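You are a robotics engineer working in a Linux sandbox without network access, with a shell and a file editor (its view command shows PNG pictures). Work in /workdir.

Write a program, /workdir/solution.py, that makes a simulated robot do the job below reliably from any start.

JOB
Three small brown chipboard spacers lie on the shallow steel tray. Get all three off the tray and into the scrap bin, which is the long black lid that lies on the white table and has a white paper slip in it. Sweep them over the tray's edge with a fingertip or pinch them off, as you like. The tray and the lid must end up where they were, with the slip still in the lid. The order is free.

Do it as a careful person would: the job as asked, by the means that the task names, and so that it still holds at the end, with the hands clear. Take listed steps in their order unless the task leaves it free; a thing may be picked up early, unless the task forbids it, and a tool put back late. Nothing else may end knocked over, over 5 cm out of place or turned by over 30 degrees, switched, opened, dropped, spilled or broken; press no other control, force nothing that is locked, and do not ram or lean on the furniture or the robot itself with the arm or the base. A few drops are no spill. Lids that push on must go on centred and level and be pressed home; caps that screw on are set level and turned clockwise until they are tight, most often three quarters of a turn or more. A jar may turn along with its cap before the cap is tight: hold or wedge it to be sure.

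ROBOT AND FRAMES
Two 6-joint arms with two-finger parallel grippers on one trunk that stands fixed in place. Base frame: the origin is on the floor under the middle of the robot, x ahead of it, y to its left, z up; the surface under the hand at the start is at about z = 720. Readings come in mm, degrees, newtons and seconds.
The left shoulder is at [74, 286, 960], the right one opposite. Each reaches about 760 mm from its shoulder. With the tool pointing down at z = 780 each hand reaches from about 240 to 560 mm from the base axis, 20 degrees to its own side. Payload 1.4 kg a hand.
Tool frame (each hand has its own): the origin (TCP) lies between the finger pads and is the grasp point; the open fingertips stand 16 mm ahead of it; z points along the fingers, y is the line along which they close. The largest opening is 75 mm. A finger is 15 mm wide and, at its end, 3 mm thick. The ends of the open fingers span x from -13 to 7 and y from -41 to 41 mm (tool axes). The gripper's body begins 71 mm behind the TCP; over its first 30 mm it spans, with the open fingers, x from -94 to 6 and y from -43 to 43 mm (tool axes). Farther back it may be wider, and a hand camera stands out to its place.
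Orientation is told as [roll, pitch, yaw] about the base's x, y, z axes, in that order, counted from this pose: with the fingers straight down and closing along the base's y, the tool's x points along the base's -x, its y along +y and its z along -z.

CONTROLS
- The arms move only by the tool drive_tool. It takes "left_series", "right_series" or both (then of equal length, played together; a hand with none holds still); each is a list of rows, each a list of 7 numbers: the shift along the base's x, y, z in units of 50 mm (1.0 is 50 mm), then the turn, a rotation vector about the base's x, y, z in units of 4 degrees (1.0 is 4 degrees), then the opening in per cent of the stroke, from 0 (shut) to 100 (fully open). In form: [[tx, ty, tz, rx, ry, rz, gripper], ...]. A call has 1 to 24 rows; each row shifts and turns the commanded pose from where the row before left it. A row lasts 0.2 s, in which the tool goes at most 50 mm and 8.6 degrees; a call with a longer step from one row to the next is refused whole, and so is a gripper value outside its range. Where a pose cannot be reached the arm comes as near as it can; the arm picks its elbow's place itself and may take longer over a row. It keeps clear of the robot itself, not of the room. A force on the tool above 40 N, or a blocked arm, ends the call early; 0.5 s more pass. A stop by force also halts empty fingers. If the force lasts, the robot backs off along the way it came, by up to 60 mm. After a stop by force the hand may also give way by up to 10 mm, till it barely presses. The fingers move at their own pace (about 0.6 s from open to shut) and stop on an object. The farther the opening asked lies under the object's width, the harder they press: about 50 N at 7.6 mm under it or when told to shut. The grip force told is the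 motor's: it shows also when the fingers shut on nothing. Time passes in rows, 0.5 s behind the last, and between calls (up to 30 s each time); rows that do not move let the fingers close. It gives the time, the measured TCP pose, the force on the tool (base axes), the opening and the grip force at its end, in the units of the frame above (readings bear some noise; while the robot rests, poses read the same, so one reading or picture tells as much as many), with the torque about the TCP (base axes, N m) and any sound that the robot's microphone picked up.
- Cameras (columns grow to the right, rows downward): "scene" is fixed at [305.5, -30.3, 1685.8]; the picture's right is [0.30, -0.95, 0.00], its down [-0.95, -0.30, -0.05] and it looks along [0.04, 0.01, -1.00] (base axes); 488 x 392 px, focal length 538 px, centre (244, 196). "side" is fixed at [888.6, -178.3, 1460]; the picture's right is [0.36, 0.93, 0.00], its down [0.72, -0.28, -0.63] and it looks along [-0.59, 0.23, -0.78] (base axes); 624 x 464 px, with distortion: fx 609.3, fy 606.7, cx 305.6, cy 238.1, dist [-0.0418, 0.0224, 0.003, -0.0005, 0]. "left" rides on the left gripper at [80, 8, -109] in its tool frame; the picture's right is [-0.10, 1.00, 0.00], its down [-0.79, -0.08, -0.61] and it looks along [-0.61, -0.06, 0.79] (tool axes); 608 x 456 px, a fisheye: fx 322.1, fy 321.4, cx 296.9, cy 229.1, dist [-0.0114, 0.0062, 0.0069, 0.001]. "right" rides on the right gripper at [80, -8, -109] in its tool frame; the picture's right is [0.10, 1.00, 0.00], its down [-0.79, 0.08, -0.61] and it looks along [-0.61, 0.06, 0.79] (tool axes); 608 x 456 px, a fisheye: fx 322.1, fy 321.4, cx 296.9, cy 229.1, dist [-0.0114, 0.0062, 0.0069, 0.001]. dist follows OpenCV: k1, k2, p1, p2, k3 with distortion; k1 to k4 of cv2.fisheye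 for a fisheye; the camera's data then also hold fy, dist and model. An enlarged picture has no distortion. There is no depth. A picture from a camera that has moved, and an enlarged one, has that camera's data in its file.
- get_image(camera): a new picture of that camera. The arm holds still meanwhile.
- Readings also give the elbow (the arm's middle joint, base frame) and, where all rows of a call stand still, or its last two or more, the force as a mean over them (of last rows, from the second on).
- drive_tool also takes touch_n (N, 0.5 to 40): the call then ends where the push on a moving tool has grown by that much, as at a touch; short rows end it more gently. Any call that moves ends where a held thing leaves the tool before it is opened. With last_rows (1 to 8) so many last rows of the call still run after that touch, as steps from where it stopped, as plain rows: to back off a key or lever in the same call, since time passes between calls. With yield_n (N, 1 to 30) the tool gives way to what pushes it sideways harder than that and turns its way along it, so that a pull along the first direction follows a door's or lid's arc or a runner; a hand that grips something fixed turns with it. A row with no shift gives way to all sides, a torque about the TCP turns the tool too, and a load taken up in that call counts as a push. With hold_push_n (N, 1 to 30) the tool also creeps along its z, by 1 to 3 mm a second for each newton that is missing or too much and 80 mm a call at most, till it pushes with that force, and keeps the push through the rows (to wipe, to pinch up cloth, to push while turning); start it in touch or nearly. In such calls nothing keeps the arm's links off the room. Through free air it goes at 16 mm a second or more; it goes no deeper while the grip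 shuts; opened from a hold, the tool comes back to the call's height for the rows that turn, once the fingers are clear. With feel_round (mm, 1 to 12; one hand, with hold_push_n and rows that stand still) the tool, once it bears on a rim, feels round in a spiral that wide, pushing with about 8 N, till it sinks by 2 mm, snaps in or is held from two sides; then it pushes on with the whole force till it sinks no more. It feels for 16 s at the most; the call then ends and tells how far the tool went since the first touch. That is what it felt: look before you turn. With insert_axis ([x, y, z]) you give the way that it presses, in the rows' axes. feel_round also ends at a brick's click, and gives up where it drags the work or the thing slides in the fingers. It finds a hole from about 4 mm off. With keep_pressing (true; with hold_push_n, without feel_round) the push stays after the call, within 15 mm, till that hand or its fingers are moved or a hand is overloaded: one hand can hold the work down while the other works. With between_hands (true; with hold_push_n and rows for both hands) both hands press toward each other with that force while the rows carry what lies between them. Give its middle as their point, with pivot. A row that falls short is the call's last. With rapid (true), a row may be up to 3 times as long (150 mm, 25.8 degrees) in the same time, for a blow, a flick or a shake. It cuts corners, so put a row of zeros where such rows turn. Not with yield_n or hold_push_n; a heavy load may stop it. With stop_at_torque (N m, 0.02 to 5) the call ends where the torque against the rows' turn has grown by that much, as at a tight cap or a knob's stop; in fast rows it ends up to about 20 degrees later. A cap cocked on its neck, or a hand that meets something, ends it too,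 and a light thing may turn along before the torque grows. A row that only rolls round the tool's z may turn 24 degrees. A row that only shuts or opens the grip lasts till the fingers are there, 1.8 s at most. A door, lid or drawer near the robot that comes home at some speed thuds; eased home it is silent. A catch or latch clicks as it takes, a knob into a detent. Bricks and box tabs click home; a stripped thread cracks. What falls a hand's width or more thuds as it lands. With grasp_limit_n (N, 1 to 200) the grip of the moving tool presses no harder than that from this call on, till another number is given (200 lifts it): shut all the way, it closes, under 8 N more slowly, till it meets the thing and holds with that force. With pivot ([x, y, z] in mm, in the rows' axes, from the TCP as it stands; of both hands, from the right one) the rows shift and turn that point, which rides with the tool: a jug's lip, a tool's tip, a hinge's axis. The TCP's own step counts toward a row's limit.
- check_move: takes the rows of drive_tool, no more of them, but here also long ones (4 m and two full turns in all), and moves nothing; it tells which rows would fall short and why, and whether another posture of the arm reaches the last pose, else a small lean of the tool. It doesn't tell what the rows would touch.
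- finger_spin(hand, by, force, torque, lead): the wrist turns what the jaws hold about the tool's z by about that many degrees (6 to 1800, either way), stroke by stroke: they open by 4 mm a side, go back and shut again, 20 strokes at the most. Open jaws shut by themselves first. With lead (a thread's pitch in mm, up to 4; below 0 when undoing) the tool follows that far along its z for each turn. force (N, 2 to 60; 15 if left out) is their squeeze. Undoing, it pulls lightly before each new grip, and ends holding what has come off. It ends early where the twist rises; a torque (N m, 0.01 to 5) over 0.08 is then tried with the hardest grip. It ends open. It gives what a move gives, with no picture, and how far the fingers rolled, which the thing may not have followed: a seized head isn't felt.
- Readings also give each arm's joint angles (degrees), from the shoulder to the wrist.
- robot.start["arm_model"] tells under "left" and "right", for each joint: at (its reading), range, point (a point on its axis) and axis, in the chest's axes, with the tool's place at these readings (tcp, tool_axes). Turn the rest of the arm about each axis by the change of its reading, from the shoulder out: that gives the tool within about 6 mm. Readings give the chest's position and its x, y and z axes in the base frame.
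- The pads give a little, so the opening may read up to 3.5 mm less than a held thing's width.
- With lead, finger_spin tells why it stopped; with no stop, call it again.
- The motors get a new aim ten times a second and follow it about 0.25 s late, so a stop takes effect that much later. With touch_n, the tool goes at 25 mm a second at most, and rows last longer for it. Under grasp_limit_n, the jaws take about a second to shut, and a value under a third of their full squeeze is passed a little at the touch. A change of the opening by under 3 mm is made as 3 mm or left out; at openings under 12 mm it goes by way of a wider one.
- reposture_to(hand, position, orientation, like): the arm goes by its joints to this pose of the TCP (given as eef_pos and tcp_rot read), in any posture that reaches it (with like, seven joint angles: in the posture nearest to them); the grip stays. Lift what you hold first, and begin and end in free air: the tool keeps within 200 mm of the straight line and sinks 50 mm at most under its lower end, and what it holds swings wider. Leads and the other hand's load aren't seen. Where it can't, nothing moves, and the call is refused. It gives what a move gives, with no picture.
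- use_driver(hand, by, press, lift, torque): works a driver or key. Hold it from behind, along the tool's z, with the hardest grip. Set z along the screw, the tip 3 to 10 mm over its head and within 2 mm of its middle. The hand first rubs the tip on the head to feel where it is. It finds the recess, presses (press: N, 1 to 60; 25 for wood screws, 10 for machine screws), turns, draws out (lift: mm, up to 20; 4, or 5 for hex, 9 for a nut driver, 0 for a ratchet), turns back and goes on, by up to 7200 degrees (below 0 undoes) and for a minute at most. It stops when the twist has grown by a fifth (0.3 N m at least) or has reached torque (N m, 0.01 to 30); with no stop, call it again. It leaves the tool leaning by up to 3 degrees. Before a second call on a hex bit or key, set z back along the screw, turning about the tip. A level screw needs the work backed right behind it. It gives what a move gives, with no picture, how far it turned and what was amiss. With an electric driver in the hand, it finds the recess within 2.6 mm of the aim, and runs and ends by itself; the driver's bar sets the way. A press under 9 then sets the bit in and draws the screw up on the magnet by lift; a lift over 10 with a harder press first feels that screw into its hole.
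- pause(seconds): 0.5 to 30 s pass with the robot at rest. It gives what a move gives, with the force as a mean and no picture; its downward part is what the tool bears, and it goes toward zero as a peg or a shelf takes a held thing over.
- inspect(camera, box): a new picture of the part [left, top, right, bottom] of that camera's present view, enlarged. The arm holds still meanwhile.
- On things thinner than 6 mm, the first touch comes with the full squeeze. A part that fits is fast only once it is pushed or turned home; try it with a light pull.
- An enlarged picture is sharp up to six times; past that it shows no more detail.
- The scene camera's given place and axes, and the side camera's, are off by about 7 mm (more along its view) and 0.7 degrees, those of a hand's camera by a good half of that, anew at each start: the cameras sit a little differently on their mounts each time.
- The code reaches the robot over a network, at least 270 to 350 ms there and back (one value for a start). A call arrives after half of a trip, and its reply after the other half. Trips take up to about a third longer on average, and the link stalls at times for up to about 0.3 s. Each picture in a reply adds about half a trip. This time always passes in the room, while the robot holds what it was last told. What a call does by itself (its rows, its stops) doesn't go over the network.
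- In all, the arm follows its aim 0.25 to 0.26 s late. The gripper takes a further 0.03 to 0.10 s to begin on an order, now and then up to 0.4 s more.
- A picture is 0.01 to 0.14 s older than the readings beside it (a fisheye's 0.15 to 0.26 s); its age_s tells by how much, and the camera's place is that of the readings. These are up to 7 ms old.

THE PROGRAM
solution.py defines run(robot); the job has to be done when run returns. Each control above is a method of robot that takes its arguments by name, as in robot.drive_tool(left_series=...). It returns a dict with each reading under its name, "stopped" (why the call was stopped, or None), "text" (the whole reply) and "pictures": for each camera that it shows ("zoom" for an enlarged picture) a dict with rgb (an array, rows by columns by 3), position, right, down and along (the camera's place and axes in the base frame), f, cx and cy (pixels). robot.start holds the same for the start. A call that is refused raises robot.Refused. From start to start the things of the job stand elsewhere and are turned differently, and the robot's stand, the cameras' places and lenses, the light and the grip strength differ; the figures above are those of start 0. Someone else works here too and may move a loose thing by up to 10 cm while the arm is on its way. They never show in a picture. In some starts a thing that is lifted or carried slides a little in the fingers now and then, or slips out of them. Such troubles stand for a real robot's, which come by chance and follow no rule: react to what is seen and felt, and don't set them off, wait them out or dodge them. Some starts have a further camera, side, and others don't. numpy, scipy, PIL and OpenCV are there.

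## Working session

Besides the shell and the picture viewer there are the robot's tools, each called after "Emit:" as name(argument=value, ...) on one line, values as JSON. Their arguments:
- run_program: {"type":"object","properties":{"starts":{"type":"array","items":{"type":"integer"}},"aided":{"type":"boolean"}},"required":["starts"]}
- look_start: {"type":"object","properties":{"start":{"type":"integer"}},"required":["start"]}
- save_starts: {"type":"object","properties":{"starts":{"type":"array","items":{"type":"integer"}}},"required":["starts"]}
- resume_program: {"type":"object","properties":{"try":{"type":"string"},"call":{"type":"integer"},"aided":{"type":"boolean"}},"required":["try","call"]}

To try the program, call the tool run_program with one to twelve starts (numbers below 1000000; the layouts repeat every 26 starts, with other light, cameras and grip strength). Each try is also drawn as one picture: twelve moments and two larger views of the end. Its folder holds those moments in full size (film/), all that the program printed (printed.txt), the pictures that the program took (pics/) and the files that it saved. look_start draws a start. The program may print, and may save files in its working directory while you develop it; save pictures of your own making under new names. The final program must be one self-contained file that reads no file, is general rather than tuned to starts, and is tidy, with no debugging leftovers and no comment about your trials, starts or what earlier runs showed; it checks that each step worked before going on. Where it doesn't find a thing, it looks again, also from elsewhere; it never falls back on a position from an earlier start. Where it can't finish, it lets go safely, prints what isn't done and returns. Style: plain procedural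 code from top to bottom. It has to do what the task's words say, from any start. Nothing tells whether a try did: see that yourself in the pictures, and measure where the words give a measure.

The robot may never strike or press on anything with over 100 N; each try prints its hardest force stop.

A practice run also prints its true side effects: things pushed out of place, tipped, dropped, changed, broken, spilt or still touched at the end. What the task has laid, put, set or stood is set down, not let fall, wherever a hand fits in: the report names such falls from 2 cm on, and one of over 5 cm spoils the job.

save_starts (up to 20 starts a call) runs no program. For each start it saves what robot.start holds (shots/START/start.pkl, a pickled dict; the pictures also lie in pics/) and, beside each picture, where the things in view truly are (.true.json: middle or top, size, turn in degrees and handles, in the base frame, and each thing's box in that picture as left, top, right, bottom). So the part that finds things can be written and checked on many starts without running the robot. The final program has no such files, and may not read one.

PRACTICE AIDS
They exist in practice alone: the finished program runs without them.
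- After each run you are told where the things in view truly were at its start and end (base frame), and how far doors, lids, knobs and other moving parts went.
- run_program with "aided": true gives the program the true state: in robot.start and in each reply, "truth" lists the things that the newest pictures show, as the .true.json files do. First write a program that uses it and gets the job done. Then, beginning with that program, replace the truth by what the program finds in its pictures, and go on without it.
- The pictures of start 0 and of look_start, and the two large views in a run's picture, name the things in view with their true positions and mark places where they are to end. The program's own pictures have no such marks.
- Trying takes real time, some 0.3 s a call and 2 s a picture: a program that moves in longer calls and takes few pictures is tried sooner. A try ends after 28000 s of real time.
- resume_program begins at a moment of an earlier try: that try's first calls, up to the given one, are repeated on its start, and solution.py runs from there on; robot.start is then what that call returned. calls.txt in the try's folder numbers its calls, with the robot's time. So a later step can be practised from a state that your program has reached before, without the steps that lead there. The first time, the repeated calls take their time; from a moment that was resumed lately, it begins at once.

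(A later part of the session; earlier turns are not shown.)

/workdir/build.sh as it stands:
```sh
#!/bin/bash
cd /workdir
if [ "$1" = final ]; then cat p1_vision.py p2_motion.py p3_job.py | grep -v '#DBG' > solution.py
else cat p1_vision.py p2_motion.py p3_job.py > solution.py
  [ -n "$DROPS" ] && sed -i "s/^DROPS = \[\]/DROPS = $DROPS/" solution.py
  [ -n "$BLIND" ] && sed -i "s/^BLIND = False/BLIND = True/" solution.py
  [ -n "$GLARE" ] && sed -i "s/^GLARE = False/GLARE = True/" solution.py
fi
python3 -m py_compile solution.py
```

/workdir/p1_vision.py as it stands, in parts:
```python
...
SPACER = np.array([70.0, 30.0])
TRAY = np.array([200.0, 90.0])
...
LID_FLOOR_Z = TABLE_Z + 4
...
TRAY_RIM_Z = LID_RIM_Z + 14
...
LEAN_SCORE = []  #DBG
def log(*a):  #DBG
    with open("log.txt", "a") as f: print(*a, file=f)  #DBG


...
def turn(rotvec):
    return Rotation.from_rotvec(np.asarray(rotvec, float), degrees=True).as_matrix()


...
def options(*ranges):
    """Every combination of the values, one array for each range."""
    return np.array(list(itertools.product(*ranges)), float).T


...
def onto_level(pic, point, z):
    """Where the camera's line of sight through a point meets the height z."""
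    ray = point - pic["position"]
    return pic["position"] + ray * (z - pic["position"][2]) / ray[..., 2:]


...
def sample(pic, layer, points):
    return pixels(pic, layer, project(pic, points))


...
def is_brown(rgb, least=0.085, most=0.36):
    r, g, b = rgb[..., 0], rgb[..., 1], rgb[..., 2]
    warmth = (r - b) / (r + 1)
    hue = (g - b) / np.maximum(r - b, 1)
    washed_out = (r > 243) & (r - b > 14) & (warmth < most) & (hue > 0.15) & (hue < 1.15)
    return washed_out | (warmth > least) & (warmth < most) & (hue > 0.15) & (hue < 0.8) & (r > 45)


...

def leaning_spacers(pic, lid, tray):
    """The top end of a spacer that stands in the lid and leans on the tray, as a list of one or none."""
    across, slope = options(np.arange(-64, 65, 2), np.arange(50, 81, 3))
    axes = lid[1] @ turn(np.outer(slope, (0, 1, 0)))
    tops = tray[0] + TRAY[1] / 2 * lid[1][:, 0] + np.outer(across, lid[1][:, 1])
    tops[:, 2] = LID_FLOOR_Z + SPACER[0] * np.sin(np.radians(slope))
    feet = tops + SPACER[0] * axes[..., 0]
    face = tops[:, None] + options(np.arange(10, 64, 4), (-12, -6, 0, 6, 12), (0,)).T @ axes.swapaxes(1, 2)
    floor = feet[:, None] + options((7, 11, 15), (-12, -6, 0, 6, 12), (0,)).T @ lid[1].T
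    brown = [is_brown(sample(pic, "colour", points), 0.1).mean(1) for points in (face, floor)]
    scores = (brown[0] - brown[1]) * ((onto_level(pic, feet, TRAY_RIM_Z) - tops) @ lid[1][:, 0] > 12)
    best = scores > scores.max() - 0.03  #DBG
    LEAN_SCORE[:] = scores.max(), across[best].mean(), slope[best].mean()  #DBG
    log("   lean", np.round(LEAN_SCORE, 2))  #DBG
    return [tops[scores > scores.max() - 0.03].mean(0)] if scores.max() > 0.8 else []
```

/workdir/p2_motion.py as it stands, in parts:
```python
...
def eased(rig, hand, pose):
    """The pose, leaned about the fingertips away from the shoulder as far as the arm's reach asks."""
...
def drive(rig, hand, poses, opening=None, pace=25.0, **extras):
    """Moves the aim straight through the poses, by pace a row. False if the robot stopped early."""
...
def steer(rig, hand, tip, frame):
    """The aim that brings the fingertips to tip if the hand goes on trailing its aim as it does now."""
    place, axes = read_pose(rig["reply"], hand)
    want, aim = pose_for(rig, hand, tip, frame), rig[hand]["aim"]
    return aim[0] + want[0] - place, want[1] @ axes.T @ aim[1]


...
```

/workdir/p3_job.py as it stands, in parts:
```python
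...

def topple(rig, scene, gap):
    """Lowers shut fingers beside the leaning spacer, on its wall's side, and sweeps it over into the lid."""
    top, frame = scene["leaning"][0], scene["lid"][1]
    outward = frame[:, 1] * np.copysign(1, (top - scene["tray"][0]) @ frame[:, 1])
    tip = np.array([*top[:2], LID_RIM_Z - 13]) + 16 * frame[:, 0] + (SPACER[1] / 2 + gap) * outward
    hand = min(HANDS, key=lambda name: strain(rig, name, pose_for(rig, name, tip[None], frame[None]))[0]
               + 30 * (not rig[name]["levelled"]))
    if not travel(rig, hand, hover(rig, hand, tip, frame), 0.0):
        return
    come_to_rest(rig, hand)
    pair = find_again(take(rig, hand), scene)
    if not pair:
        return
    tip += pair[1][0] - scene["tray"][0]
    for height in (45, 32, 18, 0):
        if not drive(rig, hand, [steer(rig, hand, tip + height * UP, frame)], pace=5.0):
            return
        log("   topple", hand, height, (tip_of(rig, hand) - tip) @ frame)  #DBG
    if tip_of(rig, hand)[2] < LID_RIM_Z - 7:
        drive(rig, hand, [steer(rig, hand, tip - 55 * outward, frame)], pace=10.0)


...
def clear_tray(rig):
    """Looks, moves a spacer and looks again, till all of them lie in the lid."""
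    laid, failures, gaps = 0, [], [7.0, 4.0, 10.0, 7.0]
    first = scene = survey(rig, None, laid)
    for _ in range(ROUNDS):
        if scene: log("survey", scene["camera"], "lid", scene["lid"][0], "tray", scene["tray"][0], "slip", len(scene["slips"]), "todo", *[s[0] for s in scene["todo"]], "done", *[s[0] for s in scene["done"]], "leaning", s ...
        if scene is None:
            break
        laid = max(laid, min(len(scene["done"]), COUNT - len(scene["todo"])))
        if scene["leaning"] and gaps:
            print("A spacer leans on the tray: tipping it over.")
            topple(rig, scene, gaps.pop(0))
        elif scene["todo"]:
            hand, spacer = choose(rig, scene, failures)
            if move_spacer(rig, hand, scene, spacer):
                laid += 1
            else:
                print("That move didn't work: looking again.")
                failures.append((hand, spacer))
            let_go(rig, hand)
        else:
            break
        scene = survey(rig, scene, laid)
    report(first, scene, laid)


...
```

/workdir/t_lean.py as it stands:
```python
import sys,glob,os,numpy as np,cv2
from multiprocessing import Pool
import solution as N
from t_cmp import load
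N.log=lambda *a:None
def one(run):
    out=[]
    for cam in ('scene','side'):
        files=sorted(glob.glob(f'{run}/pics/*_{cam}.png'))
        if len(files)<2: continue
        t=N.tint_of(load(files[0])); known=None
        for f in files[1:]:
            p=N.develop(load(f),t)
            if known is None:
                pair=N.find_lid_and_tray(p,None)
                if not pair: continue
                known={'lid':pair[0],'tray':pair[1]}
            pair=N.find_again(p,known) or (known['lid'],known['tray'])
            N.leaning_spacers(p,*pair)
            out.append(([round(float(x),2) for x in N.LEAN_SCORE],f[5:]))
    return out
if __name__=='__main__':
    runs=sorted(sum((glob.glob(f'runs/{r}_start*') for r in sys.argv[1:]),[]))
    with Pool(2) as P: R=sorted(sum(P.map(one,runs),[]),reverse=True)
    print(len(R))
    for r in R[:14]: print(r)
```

```bash
cd /workdir && grep 'TRUTH\|topple\|DROPPED\|lean \|again' runs/032_start500017/log.txt | sed 's/core[^ ]* //; s/slip[^ ]*//' | cut -c1-190; grep -A12 'topple left 45\|topple right 45' runs/032_start500017/log.txt | cut -c1-190 | head -30
```

```text
   TRUTH lid[578,22,748]/107 offcut[393,28,782]/107 offcut[411,-29,782]/107 offcut[429,-87,782]/107
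   lean [ 0.  0. 65.]
   TRUTH dish[411,-29,783]/17 lid[578,22,748]/107 offcut[393,28,782]/107 offcut[411,-29,782]/107 offcut[429,-87,782]/107 
   again: tray [2.8 0.6] 0.95
DROPPED 55
   TRUTH lid[578,22,748]/107 offcut[393,28,782]/107 offcut[428,-87,782]/107 offcut[448,-4,792]/107
   lean [ 1.  9. 77.]
   TRUTH dish[411,-30,783]/17 lid[578,22,748]/107 offcut[393,28,782]/107 offcut[428,-87,782]/107 offcut[448,-4,792]/107 
   again: tray [18.7  0.6] 0.84
   topple left 45 [ 0.6  1.7 43.8]
   topple left 32 [-0.  0. 27.]
   topple left 18 [-0.9 -0.1 17.4]
   topple left 0 [-2.5  0.8 -3.7]
   TRUTH lid[578,22,748]/107 offcut[393,28,782]/107 offcut[428,-87,782]/107 offcut[452,1,759]/113/tilt90
   lean [ 0.8 16.  80. ]
   TRUTH dish[410,-30,783]/17 lid[578,22,748]/107 offcut[393,28,782]/107 offcut[428,-87,782]/107 offcut[452,1,759]/113/tilt90 
   again: tray [1.2 0. ] 0.98
DROPPED 57
   TRUTH lid[578,22,748]/107 offcut[428,-87,782]/107 offcut[443,20,795]/108/tilt11 offcut[452,1,759]/113/tilt90
   lean [ 1.  32.7 76.2]
   TRUTH dish[410,-30,783]/17 lid[578,22,748]/107 offcut[428,-87,782]/107 offcut[443,20,795]/108/tilt11 offcut[452,1,759]/113/tilt90 
   again: tray [18.8  0.6] 0.85
   topple left 45 [ 0.   1.7 46.7]
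   topple left 32 [-0.4 -0.8 34.3]
   topple left 18 [ 0.6 -2.1 17.8]
   topple left 0 [ 0.1 -0.8  2.4]
   TRUTH lid[578,22,748]/107 offcut[427,-88,782]/108 offcut[454,-7,759]/108/tilt84 offcut[455,5,759]/108/tilt84
   lean [ 1.  16.1 78.8]
   TRUTH dish[408,-31,783]/18 lid[578,22,748]/107 offcut[427,-88,782]/108 offcut[454,-7,759]/108/tilt84 offcut[455,5,759]/108/tilt84 
   again: tray [18.8  0. ] 0.9
   topple left 45 [ 1.4 -0.8 46. ]
   topple left 32 [ 0.   0.1 32.3]
   topple left 18 [ 0.6 -1.  20.6]
   topple left 0 [-0.5  0.1 -0.6]
   TRUTH lid[578,22,748]/107 offcut[426,-88,782]/109 offcut[453,-6,759]/108/tilt82 offcut[458,-7,759]/108/tilt82
   lean [ 1.   7.6 77.2]
   TRUTH dish[407,-31,783]/18 lid[578,22,748]/107 offcut[426,-88,782]/109 offcut[453,-6,759]/108/tilt82 offcut[458,-7,759]/108/tilt82 
   again: tray [18.8  1.2] 0.86
   topple left 45 [ 1.3 -0.6 44.5]
   topple left 32 [-2.3  0.5 29.8]
   topple left 18 [-1.2 -0.4 18.5]
   topple left 0 [ 1.7 -1.7  2.5]
   TRUTH lid[578,22,748]/107 offcut[425,-88,782]/109 offcut[451,-8,759]/109/tilt84 offcut[457,-11,759]/109/tilt84
   lean [ 1.   5.5 78.6]
   TRUTH dish[406,-32,783]/19 lid[578,22,748]/107 offcut[425,-88,782]/109 offcut[451,-8,759]/109/tilt84 offcut[457,-11,759]/109/tilt84 
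   again: tray [5.2 0. ] 0.93
DROPPED 59
   TRUTH lid[578,22,748]/107 offcut[451,-8,759]/109/tilt84 offcut[454,-44,792]/108/tilt17 offcut[457,-11,759]/109/tilt84
   lean [ 1.  -9.5 79.6]
   topple left 45 [ 0.6  1.7 43.8]
      56.0 left aim [456.2  14.5 807.4] read [460.3, 16.1, 807.7] [-1.3, 2.7, 16.2] tip [460.2  16.2 790. ] F [11.1, -5.0, -1.3] w 0.0 q4 31.0 78.0  
   topple left 32 [-0.  0. 27.]
      57.2 left aim [456.1  14.5 798.4] read [459.5, 15.7, 798.1] [-1.2, 2.8, 16.0] tip [459.4  15.8 780.4] F [4.8, -1.8, 0.6] w 0.0 q4 33.1 76.0  
   topple left 18 [-0.9 -0.1 17.4]
      58.8 left aim [456.8  15.  780.9] read [457.7, 16.1, 777.0] [-1.3, 2.8, 15.9] tip [457.6  16.2 759.3] F [5.5, -2.4, -0.5] w 0.0 q4 38.6 70.8  
   topple left 0 [-2.5  0.8 -3.7]
      60.3 left aim [475.6 -37.5 784.6] read [467.7, -3.9, 788.6] [-3.0, 1.3, 15.8] tip [468.1  -4.2 770.9] F [-3.8, 3.5, 1.6] w 0.0 q4 22.1 78.1  
      62.3 left aim [473.1 -35.4 849.3] read [460.8, -1.1, 840.3] [-11.2, -4.3, 15.9] tip [463.4  -3.1 823. ] F [9.6, -6.9, -0.5] w 0.0 q4 58.4 56.7  
      66.1 left aim [ 190.  460. 1000.] read [178.2, 490.9, 997.3] [-0.1, -0.1, 0.3] tip [178.7 491.5 979.7] F [-2.9, -4.1, -3.8] w 75.1 q4 105.1 79.5  
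      67.2 left aim [ 190.  460. 1000.] read [192.5, 464.0, 1000.4] [0.2, -0.2, -0.2] tip [193.1 464.7 982.8] F [1.8, 4.1, 2.4] w 75.1 q4 106.5 80.2  
   TRUTH core[450,-277,729]/90 lid[578,22,748]/107 offcut[393,28,782]/107 offcut[428,-87,782]/107 offcut[452,1,759]/113/tilt90
   lid/tray [567.2  35.9 776. ] 0.6 0.78 2.3333333333333335
--
   topple left 45 [ 0.   1.7 46.7]
      114.7 left aim [450.3  29.5 806.7] read [451.9, 34.4, 814.3] [-1.8, 2.6, 16.1] tip [451.8  34.4 797.3] F [-5.9, 4.2, 0.1] w 0.3 q4 47.9 70.0  
   topple left 32 [-0.4 -0.8 34.3]
      116.4 left aim [450.3  30.3 790.4] read [453.1, 33.5, 797.8] [-2.1, 2.1, 16.2] tip [453.1  33.4 780.8] F [3.6, -2.1, 1.4] w 0.3 q4 50.5 66.4  
   topple left 18 [ 0.6 -2.1 17.8]
      118.0 left aim [449.2  32.1 772.7] read [452.2, 34.6, 782.4] [-2.3, 1.9, 16.3] tip [452.3  34.5 765.4] F [-4.3, 3.2, 2.6] w 0.3 q4 53.6 62.8  
   topple left 0 [ 0.1 -0.8  2.4]
      119.8 left aim [465.2 -19.8 770.3] read [464.0, -0.6, 776.7] [-1.4, 2.3, 16.4] tip [463.9  -0.5 759.7] F [-3.8, 3.1, 2.1] w 0.3 q4 17.6 80.9  
      122.1 left aim [463.3 -18.3 848.9] read [457.2, 0.3, 843.3] [-7.7, -2.0, 16.1] tip [458.8  -0.9 826.4] F [11.1, -7.2, -0.5] w 0.3 q4 49.5 65.4  
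      125.9 left aim [ 190.  460. 1000.] read [185.9, 476.0, 1000.8] [0.1, -0.3, 0.0] tip [186.4 476.7 983.8] F [-1.7, -3.7, -3.8] w 74.8 q4 105.6 80.2  
   TRUTH core[450,-277,729]/90 lid[578,22,748]/107 offcut[427,-88,782]/108 offcut[454,-7,759]/108/tilt84 offcut[455,5,759]/108/tilt84
   lid/tray [568.6  35.7 776. ] 0.59 0.79 2.0
   lid/tray [646.6  60.1 776. ] 0.58 0.51 1.0
--
   topple left 45 [ 1.4 -0.8 46. ]
      141.1 left aim [456.7   8.2 804.8] read [455.1, 25.3, 812.3] [-1.7, 2.4, 16.4] tip [455.   25.3 795.3] F [4.4, -2.8, 0.6] w 0.9 q4 43.1 72.1  
```

```bash
cd /workdir && python3 - <<'E'
s=open('p1_vision.py').read()
old=s[s.index('def leaning_spacers'):]
new='''def leaning_spacers(pic, lid, tray):
    """The top end of a spacer that stands in the lid and leans on the tray, as a list of one or none.

    Its face has to be brown, but neither the floor before its foot nor the rim behind its top.
    """
    def brown_share(starts, axes, lengths):
        patch = options(lengths, np.arange(-12, 13, 6), (0,)).T
        return is_brown(sample(pic, "colour", starts[:, None] + patch @ axes.swapaxes(-1, -2)), 0.1).mean(1)

    across, slope = options(np.arange(-64, 65, 2), np.arange(50, 87, 3))
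    axes = lid[1] @ turn(np.outer(slope, (0, 1, 0)))
    rims = tray[0] + TRAY[1] / 2 * lid[1][:, 0] + np.outer(across, lid[1][:, 1])
    tops = np.c_[rims[:, :2], LID_FLOOR_Z + SPACER[0] * np.sin(np.radians(slope))]
    feet = tops + SPACER[0] * axes[..., 0]
    scores = (brown_share(tops, axes, np.arange(10, 64, 4)) - brown_share(feet, lid[1], (7, 11, 15))
              - brown_share(rims, lid[1], (-6, -8)))
    scores *= (onto_level(pic, feet, TRAY_RIM_Z) - rims) @ lid[1][:, 0] > 12
    best = scores > scores.max() - 0.03  #DBG
    LEAN_SCORE[:] = scores.max(), across[best].mean(), slope[best].mean()  #DBG
    log("   lean", np.round(LEAN_SCORE, 2))  #DBG
    return [tops[scores > scores.max() - 0.03].mean(0)] if scores.max() > 0.75 else []
'''
s=s.replace(old,new)
open('p1_vision.py','w').write(s)
s=open('p3_job.py').read()
s=s.replace('''def topple(rig, scene, gap):''','''def topple(rig, scene, from_tray, from_spacer):''')
s=s.replace('''+ 16 * frame[:, 0] + (SPACER[1] / 2 + gap) * outward''','''+ from_tray * frame[:, 0] + (SPACER[1] / 2 + from_spacer) * outward''')
s=s.replace('''        drive(rig, hand, [steer(rig, hand, tip - 55 * outward, frame)], pace=10.0)''','''        drive(rig, hand, [eased(rig, hand, steer(rig, hand, tip - 60 * outward, frame))], pace=10.0)''')
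s=s.replace('''[], [7.0, 4.0, 10.0, 7.0]''','''[], [(15, 7), (12, 4), (12, 10), (9, 7)]''')
s=s.replace('''topple(rig, scene, gaps.pop(0))''','''topple(rig, scene, *gaps.pop(0))''')
open('p3_job.py','w').write(s)
E
DROPS="[(48,0),(50,-3),(49,3)]" ./build.sh && OMP_NUM_THREADS=1 OPENBLAS_NUM_THREADS=1 timeout 560 python3 t_lean.py 023 030 032
```

```text
130
([1.0, 16.4, 55.1], '023_start63/pics/028_scene.png')
([1.0, 16.0, 86.0], '032_start500017/pics/045_scene.png')
([1.0, 15.27, 80.55], '032_start500017/pics/083_scene.png')
([1.0, 7.62, 77.19], '032_start500017/pics/100_scene.png')
([1.0, 5.29, 80.18], '032_start500017/pics/115_scene.png')
([1.0, 5.0, 80.38], '032_start500017/pics/136_scene.png')
([1.0, -55.0, 63.5], '030_start500017/pics/094_scene.png')
([0.76, 13.0, 80.0], '032_start500017/pics/068_scene.png')
([0.59, 2.0, 51.5], '023_start63/pics/102_scene.png')
([0.44, 4.5, 50.75], '023_start63/pics/103_side.png')
([0.43, 57.69, 56.23], '032_start500013/pics/050_scene.png')
([0.41, 57.6, 56.6], '032_start500013/pics/074_scene.png')
([0.41, 24.0, 60.5], '032_start500013/pics/027_scene.png')
([0.4, 7.0, 50.0], '023_start63/pics/067_scene.png')
```

Emit:
run_program(starts=[500019,500008,500004,500013], aided=true)

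```text
start 500019: the program ran to its end; ended at 108 s after 61 calls; force stops 0; side effects: none; picture: runs/033_start500019/film.png
truly, at the start (base frame, mm): chipboard offcut middle [505.0, 383.0, 782.0], turned -46.0 degrees; long black lid middle [422.0, 218.0, 748.0], turned -46.0 degrees; chipboard offcut middle [547.0, 340.0, 782.0], turned -46.0 degrees; chipboard offcut middle [589.0, 297.0, 782.0], turned -46.0 degrees; white paper slip middle [413.0, 138.0, 725.0], its own corners [[363.0, 124.0, 724.0], [398.0, 89.0, 724.0], [462.0, 152.0, 724.0], [428.0, 187.0, 724.0]], 100% lying open; empty tape core middle [450.0, -167.0, 729.0], turned 90.0 degrees
truly, at the end (base frame, mm): chipboard offcut middle [437.0, 317.0, 726.0], turned -45.0 degrees; long black lid middle [422.0, 218.0, 748.0], turned -46.0 degrees; chipboard offcut middle [483.0, 275.0, 726.0], turned -42.0 degrees; chipboard offcut middle [522.0, 228.0, 726.0], turned -45.0 degrees; steel glue dish middle [549.0, 340.0, 783.0], turned -135.0 degrees
That move didn't work: looking again.
That move didn't work: looking again.
That move didn't work: looking again.
All spacers are in the lid.

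start 500008: the program ran to its end; ended at 115 s after 60 calls; force stops 0; side effects: none; picture: runs/033_start500008/film.png
truly, at the start (base frame, mm): chipboard offcut middle [563.0, -202.0, 782.0], turned -158.0 degrees; long black lid middle [441.0, -63.0, 748.0], turned -158.0 degrees; chipboard offcut middle [507.0, -225.0, 782.0], turned -158.0 degrees; chipboard offcut middle [452.0, -247.0, 782.0], turned -158.0 degrees; white paper slip middle [370.0, -24.0, 725.0], its own corners [[376.0, 27.0, 724.0], [330.0, 8.0, 724.0], [364.0, -75.0, 724.0], [410.0, -57.0, 724.0]], 100% lying open; steel glue dish middle [507.0, -225.0, 783.0], turned 112.0 degrees; empty tape core middle [500.0, -385.0, 729.0], turned 90.0 degrees
truly, at the end (base frame, mm): chipboard offcut middle [528.0, -117.0, 726.0], turned -158.0 degrees; long black lid middle [441.0, -63.0, 748.0], turned -158.0 degrees; chipboard offcut middle [465.0, -128.0, 726.0], turned -158.0 degrees; chipboard offcut middle [414.0, -159.0, 726.0], turned -158.0 degrees; empty tape core middle [500.0, -385.0, 729.0], turned 90.0 degrees; steel glue dish middle [509.0, -225.0, 783.0], turned 112.0 degrees
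That move didn't work: looking again.
That move didn't work: looking again.
That move didn't work: looking again.
All spacers are in the lid.

start 500004: the program ran to its end; ended at 150 s after 90 calls; force stops 0; side effects: none; picture: runs/033_start500004/film.png
truly, at the start (base frame, mm): chipboard offcut middle [265.0, 155.0, 782.0], turned 90.0 degrees; long black lid middle [440.0, 213.0, 748.0], turned 90.0 degrees; chipboard offcut middle [265.0, 215.0, 782.0], turned 90.0 degrees; chipboard offcut middle [266.0, 275.0, 782.0], turned 90.0 degrees; steel glue dish middle [265.0, 215.0, 783.0], turned 0.0 degrees; empty tape core middle [335.0, -220.0, 729.0], turned 90.0 degrees; white paper slip middle [503.0, 263.0, 725.0], its own corners [[548.0, 238.0, 724.0], [548.0, 288.0, 724.0], [458.0, 289.0, 724.0], [458.0, 239.0, 724.0]], 100% lying open
truly, at the end (base frame, mm): chipboard offcut middle [436.0, 201.0, 726.0], turned 89.0 degrees; long black lid middle [440.0, 213.0, 748.0], turned 90.0 degrees; chipboard offcut middle [354.0, 203.0, 726.0], turned 92.0 degrees; chipboard offcut middle [369.0, 274.0, 726.0], turned 90.0 degrees; steel glue dish middle [264.0, 214.0, 783.0], turned 0.0 degrees; empty tape core middle [335.0, -220.0, 729.0], turned 90.0 degrees
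That move didn't work: looking again.
That move didn't work: looking again.
That move didn't work: looking again.
All spacers are in the lid.

start 500013: the program ran to its end; ended at 213 s after 109 calls; force stops 0; side effects: none; picture: runs/033_start500013/film.png
truly, at the start (base frame, mm): chipboard offcut middle [398.0, -57.0, 782.0], turned 168.0 degrees; long black lid middle [377.0, 127.0, 748.0], turned 168.0 degrees; chipboard offcut middle [340.0, -44.0, 782.0], turned 168.0 degrees; chipboard offcut middle [281.0, -31.0, 782.0], turned 168.0 degrees; steel glue dish middle [340.0, -44.0, 783.0], turned 78.0 degrees; white paper slip middle [341.0, 199.0, 725.0], its own corners [[375.0, 238.0, 724.0], [326.0, 248.0, 724.0], [307.0, 160.0, 724.0], [356.0, 150.0, 724.0]], 100% lying open; empty tape core middle [501.0, -220.0, 729.0], turned 90.0 degrees
truly, at the end (base frame, mm): chipboard offcut middle [414.0, 41.0, 726.0], turned 168.0 degrees; long black lid middle [377.0, 127.0, 748.0], turned 168.0 degrees; chipboard offcut middle [311.0, 29.0, 726.0], turned 88.0 degrees; chipboard offcut middle [301.0, 56.0, 730.0], turned 169.0 degrees; white paper slip middle [341.0, 199.0, 725.0], its own corners [[375.0, 237.0, 724.0], [326.0, 248.0, 724.0], [307.0, 160.0, 724.0], [356.0, 150.0, 724.0]], 100% lying open
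That move didn't work: looking again.
A spacer leans on the tray: tipping it over.
A spacer leans on the tray: tipping it over.
A spacer leans on the tray: tipping it over.
A spacer leans on the tray: tipping it over.
That move didn't work: looking again.
That move didn't work: looking again.
Not done: a spacer in the lid still leans on the tray.
```

```bash
cd /workdir && grep 'TRUTH\|topple\|DROPPED\|lean ' runs/033_start500013/log.txt | sed 's/core[^ ]* //; s/slip[^ ]*//; s/lid[^ ]* //' | cut -c1-150 | grep -v 'topple.* \(45\|32\|18\) '; echo; grep 'TRUTH\|DROPPED\|lean ' runs/033_start500004/log.txt | sed 's/core[^ ]* //; s/slip[^ ]*//; s/lid[^ ]* //' | cut -c1-150| grep -A2 DROPPED; ls runs/033_start500013/pics | grep 'scene.png' | paste -sd' '
```

```text
   TRUTH offcut[281,-31,782]/168 offcut[340,-44,782]/168 offcut[398,-57,782]/168 
   lean [ 0.  0. 68.]
   TRUTH dish[340,-44,783]/78 offcut[281,-31,782]/168 offcut[340,-44,782]/168 offcut[398,-57,782]/168 
DROPPED (48, 0)
   TRUTH offcut[281,-32,782]/168 offcut[353,13,757]/168/tilt69 offcut[398,-57,782]/168 
   lean [ 1. -3. 65.]
   TRUTH dish[340,-45,783]/78 offcut[281,-32,782]/168 offcut[353,13,757]/168/tilt69 offcut[398,-57,782]/168 
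   topple right 0 [-0.   0.2 -1. ]
   TRUTH offcut[280,-34,782]/168 offcut[311,29,726]/88 offcut[397,-59,782]/168 
   lean [ 1.  42.6 57.4]
   TRUTH dish[338,-47,783]/78 offcut[280,-34,782]/168 offcut[311,29,726]/88 offcut[397,-59,782]/168 
   topple right 0 [0.2 0.1 0.3]
   TRUTH offcut[279,-35,782]/168 offcut[311,29,726]/88 offcut[397,-60,782]/168 
   lean [ 1.  42.7 56.1]
   TRUTH dish[338,-48,783]/78 offcut[279,-35,782]/168 offcut[311,29,726]/88 offcut[397,-60,782]/168 
   topple right 0 [-0.1  0.5 -0.6]
   TRUTH offcut[279,-36,782]/168 offcut[311,29,726]/88 offcut[396,-60,782]/168 
   lean [ 1.  42.  55.8]
   TRUTH dish[338,-49,783]/78 offcut[279,-36,782]/168 offcut[311,29,726]/88 offcut[396,-60,782]/168 
   topple right 0 [ 1.2 -0.2  0.9]
   TRUTH offcut[278,-39,782]/169 offcut[311,29,726]/88 offcut[396,-62,782]/169 
   lean [ 1.  37.8 53.5]
   TRUTH dish[337,-51,783]/79 offcut[278,-39,782]/169 offcut[311,29,726]/88 offcut[396,-62,782]/169 
DROPPED (50, -3)
   TRUTH offcut[301,56,730]/169/tilt175 offcut[311,29,726]/88 offcut[396,-62,782]/169 
   lean [ 0.9 26.  51.5]
   TRUTH dish[337,-51,783]/79 offcut[301,56,730]/169/tilt175 offcut[311,29,726]/88 offcut[396,-62,782]/169 
DROPPED (49, 3)
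   TRUTH offcut[301,56,730]/169/tilt175 offcut[311,29,726]/88 offcut[414,41,726]/168/tilt180 
   lean [ 0.9 28.  50. ]

DROPPED (48, 0)
   TRUTH dish[264,215,783]/0 offcut[264,155,782]/90 offcut[265,275,782]/90 offcut[308,211,792]/90
   lean [ 0.1 26.  50. ]
--
DROPPED (50, -3)
   TRUTH dish[264,215,783]/0 offcut[264,155,782]/90 offcut[265,275,782]/90 offcut[354,203,726]/92
   lean [  0.1 -25.   57.5]
--
DROPPED (49, 3)
   TRUTH dish[264,215,783]/0 offcut[264,155,782]/90 offcut[354,203,726]/92 offcut[369,274,726]/90/tilt180
   lean [  0.1 -25.5  55.7]
000_scene.png 004_scene.png 027_scene.png 044_scene.png 061_scene.png 076_scene.png 091_scene.png 113_scene.png 134_scene.png
```

```bash
cd /workdir && python3 - <<'E'
s=open('p1_vision.py').read()
s=s.replace('''    Its face has to be brown, but neither the floor before its foot nor the rim behind its top.
    """
    def brown_share(starts, axes, lengths):
        patch = options(lengths, np.arange(-12, 13, 6), (0,)).T''','''    Its face has to be brown, but not what lies beside it, before its foot or behind its top.
    """
    def brown_share(starts, axes, lengths, widths=(-12, -6, 0, 6, 12)):
        patch = options(lengths, widths, (0,)).T''')
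s=s.replace('''    scores = (brown_share(tops, axes, np.arange(10, 64, 4)) - brown_share(feet, lid[1], (7, 11, 15))
              - brown_share(rims, lid[1], (-6, -8)))''','''    scores = (brown_share(tops, axes, range(10, 64, 4)) - brown_share(tops, axes, range(14, 44, 4), (-20, 20))
              - brown_share(feet, lid[1], (7, 11, 15)) - brown_share(rims, lid[1], (-6, -8)))''')
open('p1_vision.py','w').write(s)
s=open('p3_job.py').read()
s=s.replace('[(15, 7), (12, 4), (12, 10), (9, 7)]','[(15, 7), (13, 4), (11, 10)]')
s=s.replace('a spacer in the lid still leans on the tray','a spacer in the lid may still lean on the tray')
open('p3_job.py','w').write(s)
E
DROPS="[(47,0),(47,-3),(47,3)]" ./build.sh && sed -i 's/R\[:14\]/R[:12]/' t_lean.py && OMP_NUM_THREADS=1 OPENBLAS_NUM_THREADS=1 timeout 560 python3 t_lean.py 023 027 030 032 033
```

```text
200
([1.0, 16.4, 55.1], '023_start63/pics/028_scene.png')
([1.0, 16.0, 86.0], '032_start500017/pics/045_scene.png')
([1.0, 7.0, 77.0], '032_start500017/pics/100_scene.png')
([0.88, -55.0, 68.0], '030_start500017/pics/094_scene.png')
([0.8, 6.0, 77.0], '032_start500017/pics/115_scene.png')
([0.58, -3.0, 63.5], '033_start500013/pics/027_scene.png')
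([0.5, 29.0, 54.5], '033_start500013/pics/044_scene.png')
([0.5, 15.88, 80.53], '032_start500017/pics/083_scene.png')
([0.5, 7.75, 80.38], '032_start500017/pics/136_scene.png')
([0.49, 29.0, 53.0], '033_start500013/pics/076_scene.png')
([0.49, 29.0, 53.0], '033_start500013/pics/061_scene.png')
([0.47, 37.14, 52.57], '033_start500013/pics/091_scene.png')
```

Emit:
run_program(starts=[500017,500019,500008,500013,500010,500006], aided=true)

```text
start 500017: the program ran to its end; ended at 219 s after 117 calls; force stops 0; side effects: none; picture: runs/034_start500017/film.png
truly, at the start (base frame, mm): chipboard offcut middle [429.0, -87.0, 782.0], turned 107.0 degrees; long black lid middle [578.0, 22.0, 748.0], turned 107.0 degrees; chipboard offcut middle [411.0, -29.0, 782.0], turned 107.0 degrees; chipboard offcut middle [393.0, 28.0, 782.0], turned 107.0 degrees; steel glue dish middle [411.0, -29.0, 783.0], turned 17.0 degrees; empty tape core middle [450.0, -277.0, 729.0], turned 90.0 degrees; white paper slip middle [623.0, 89.0, 725.0], its own corners [[673.0, 78.0, 724.0], [659.0, 126.0, 724.0], [573.0, 100.0, 724.0], [587.0, 52.0, 724.0]], 100% lying open
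truly, at the end (base frame, mm): chipboard offcut middle [542.0, 0.0, 726.0], turned 107.0 degrees; long black lid middle [578.0, 22.0, 748.0], turned 107.0 degrees; chipboard offcut middle [462.0, -4.0, 726.0], turned 88.0 degrees; chipboard offcut middle [515.0, 42.0, 726.0], turned 105.0 degrees; empty tape core middle [450.0, -277.0, 729.0], turned 90.0 degrees
That move didn't work: looking again.
That move didn't work: looking again.
That move didn't work: looking again.
All spacers are in the lid.

start 500019: the program ran to its end; ended at 109 s after 62 calls; force stops 0; side effects: none; picture: runs/034_start500019/film.png
truly, at the start (base frame, mm): chipboard offcut middle [505.0, 383.0, 782.0], turned -46.0 degrees; long black lid middle [422.0, 218.0, 748.0], turned -46.0 degrees; chipboard offcut middle [547.0, 340.0, 782.0], turned -46.0 degrees; chipboard offcut middle [589.0, 297.0, 782.0], turned -46.0 degrees; white paper slip middle [413.0, 138.0, 725.0], its own corners [[363.0, 124.0, 724.0], [398.0, 89.0, 724.0], [462.0, 152.0, 724.0], [428.0, 187.0, 724.0]], 100% lying open; empty tape core middle [450.0, -167.0, 729.0], turned 90.0 degrees
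truly, at the end (base frame, mm): chipboard offcut middle [448.0, 329.0, 726.0], turned -45.0 degrees; long black lid middle [422.0, 218.0, 748.0], turned -46.0 degrees; chipboard offcut middle [487.0, 281.0, 726.0], turned -46.0 degrees; chipboard offcut middle [521.0, 229.0, 726.0], turned -45.0 degrees; steel glue dish middle [550.0, 340.0, 783.0], turned -136.0 degrees
That move didn't work: looking again.
That move didn't work: looking again.
That move didn't work: looking again.
All spacers are in the lid.

start 500008: the program ran to its end; ended at 166 s after 84 calls; force stops 0; side effects: none; picture: runs/034_start500008/film.png
truly, at the start (base frame, mm): chipboard offcut middle [563.0, -202.0, 782.0], turned -158.0 degrees; long black lid middle [441.0, -63.0, 748.0], turned -158.0 degrees; chipboard offcut middle [507.0, -225.0, 782.0], turned -158.0 degrees; chipboard offcut middle [452.0, -247.0, 782.0], turned -158.0 degrees; white paper slip middle [370.0, -24.0, 725.0], its own corners [[376.0, 27.0, 724.0], [330.0, 8.0, 724.0], [364.0, -75.0, 724.0], [410.0, -57.0, 724.0]], 100% lying open; steel glue dish middle [507.0, -225.0, 783.0], turned 112.0 degrees; empty tape core middle [500.0, -385.0, 729.0], turned 90.0 degrees
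truly, at the end (base frame, mm): chipboard offcut middle [525.0, -111.0, 726.0], turned -158.0 degrees; long black lid middle [441.0, -63.0, 748.0], turned -158.0 degrees; chipboard offcut middle [508.0, -157.0, 754.0], turned -137.0 degrees; chipboard offcut middle [434.0, -207.0, 726.0], turned -155.0 degrees; empty tape core middle [500.0, -385.0, 729.0], turned 90.0 degrees; steel glue dish middle [514.0, -234.0, 783.0], turned 117.0 degrees
That move didn't work: looking again.
That move didn't work: looking again.
That move didn't work: looking again.
A spacer leans on the tray: tipping it over.
A spacer leans on the tray: tipping it over.
All spacers are in the lid.

start 500013: the program ran to its end; ended at 212 s after 113 calls; force stops 0; side effects: none; picture: runs/034_start500013/film.png
truly, at the start (base frame, mm): chipboard offcut middle [398.0, -57.0, 782.0], turned 168.0 degrees; long black lid middle [377.0, 127.0, 748.0], turned 168.0 degrees; chipboard offcut middle [340.0, -44.0, 782.0], turned 168.0 degrees; chipboard offcut middle [281.0, -31.0, 782.0], turned 168.0 degrees; steel glue dish middle [340.0, -44.0, 783.0], turned 78.0 degrees; white paper slip middle [341.0, 199.0, 725.0], its own corners [[375.0, 238.0, 724.0], [326.0, 248.0, 724.0], [307.0, 160.0, 724.0], [356.0, 150.0, 724.0]], 100% lying open; empty tape core middle [501.0, -220.0, 729.0], turned 90.0 degrees
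truly, at the end (base frame, mm): chipboard offcut middle [381.0, 59.0, 726.0], turned 168.0 degrees; long black lid middle [377.0, 127.0, 748.0], turned 168.0 degrees; chipboard offcut middle [356.0, 7.0, 763.0], turned 174.0 degrees; chipboard offcut middle [338.0, 27.0, 726.0], turned -135.0 degrees; white paper slip middle [341.0, 199.0, 725.0], its own corners [[375.0, 237.0, 724.0], [326.0, 248.0, 724.0], [307.0, 160.0, 724.0], [356.0, 150.0, 724.0]], 100% lying open
That move didn't work: looking again.
That move didn't work: looking again.
A spacer leans on the tray: tipping it over.
That move didn't work: looking again.
Not done: only 2 spacer(s) can be seen in the lid.

start 500010: the program ran to its end; ended at 221 s after 117 calls; force stops 0; side effects: none; picture: runs/034_start500010/film.png
truly, at the start (base frame, mm): chipboard offcut middle [407.0, 59.0, 782.0], turned -20.0 degrees; long black lid middle [403.0, -126.0, 748.0], turned -20.0 degrees; chipboard offcut middle [463.0, 38.0, 782.0], turned -20.0 degrees; chipboard offcut middle [520.0, 18.0, 782.0], turned -20.0 degrees; white paper slip middle [429.0, -202.0, 725.0], its own corners [[390.0, -236.0, 724.0], [437.0, -253.0, 724.0], [468.0, -168.0, 724.0], [421.0, -151.0, 724.0]], 100% lying open; steel glue dish middle [463.0, 38.0, 783.0], turned -110.0 degrees; empty tape core middle [450.0, -413.0, 729.0], turned 90.0 degrees
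truly, at the end (base frame, mm): chipboard offcut middle [383.0, -115.0, 726.0], turned -40.0 degrees; long black lid middle [404.0, -126.0, 748.0], turned -20.0 degrees; chipboard offcut middle [437.0, -47.0, 726.0], turned -21.0 degrees; chipboard offcut middle [350.0, -209.0, 726.0], turned -20.0 degrees; empty tape core middle [450.0, -413.0, 729.0], turned 90.0 degrees; white paper slip middle [430.0, -202.0, 725.0], its own corners [[391.0, -236.0, 724.0], [438.0, -253.0, 724.0], [469.0, -169.0, 724.0], [422.0, -151.0, 724.0]], 100% lying open
That move didn't work: looking again.
That move didn't work: looking again.
That move didn't work: looking again.
All spacers are in the lid.

start 500006: the program ran to its end; ended at 213 s after 118 calls; force stops 0; side effects: none; picture: runs/034_start500006/film.png
truly, at the start (base frame, mm): chipboard offcut middle [545.0, -140.0, 782.0], turned -176.0 degrees; long black lid middle [473.0, 30.0, 748.0], turned -176.0 degrees; chipboard offcut middle [485.0, -144.0, 782.0], turned -176.0 degrees; chipboard offcut middle [426.0, -149.0, 782.0], turned -176.0 degrees; white paper slip middle [418.0, 89.0, 725.0], its own corners [[440.0, 135.0, 724.0], [390.0, 132.0, 724.0], [396.0, 42.0, 724.0], [446.0, 46.0, 724.0]], 100% lying open; steel glue dish middle [485.0, -144.0, 783.0], turned 94.0 degrees; empty tape core middle [450.0, -438.0, 729.0], turned 90.0 degrees
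truly, at the end (base frame, mm): chipboard offcut middle [477.0, 97.0, 726.0], turned 140.0 degrees; long black lid middle [466.0, 30.0, 748.0], turned -175.0 degrees; chipboard offcut middle [471.0, -59.0, 726.0], turned -174.0 degrees; chipboard offcut middle [421.0, 1.0, 726.0], turned -175.0 degrees; empty tape core middle [450.0, -438.0, 729.0], turned 90.0 degrees
That move didn't work: looking again.
That move didn't work: looking again.
That move didn't work: looking again.
All spacers are in the lid.
```

```bash
cd /workdir && ls && cat build.sh && wc -l p1_vision.py p2_motion.py p3_job.py final_v3.py
```

```text
__pycache__
build.sh
ends.py
ev.py
exp2.py
exp3.py
fcal.pkl
fcal.py
fcal2.py
fcal3.pkl
fcal3.py
final_v1.py
final_v2.py
final_v3.py
kin.py
mont.py
mot.py
moves.py
old
p1_vision.py
p2_motion.py
p3_job.py
pics
rp.py
runs
shots
solution.py
solution_dev.py
solution_v2dev.py
start0
summ.py
t1.py
t10.py
t2.py
t3.py
t4.py
t5.py
t6.py
t7.py
t8.py
t9.py
t_cmp.py
t_exp.py
t_lean.py
t_pale.py
t_stat.py
t_wash.py
view
vis.py
#!/bin/bash
cd /workdir
if [ "$1" = final ]; then cat p1_vision.py p2_motion.py p3_job.py | grep -v '#DBG' > solution.py
else cat p1_vision.py p2_motion.py p3_job.py > solution.py
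  [ -n "$DROPS" ] && sed -i "s/^DROPS = \[\]/DROPS = $DROPS/" solution.py
  [ -n "$BLIND" ] && sed -i "s/^BLIND = False/BLIND = True/" solution.py
  [ -n "$GLARE" ] && sed -i "s/^GLARE = False/GLARE = True/" solution.py
fi
python3 -m py_compile solution.py
  455 p1_vision.py
  296 p2_motion.py
  312 p3_job.py
  959 final_v3.py
 2022 total
```

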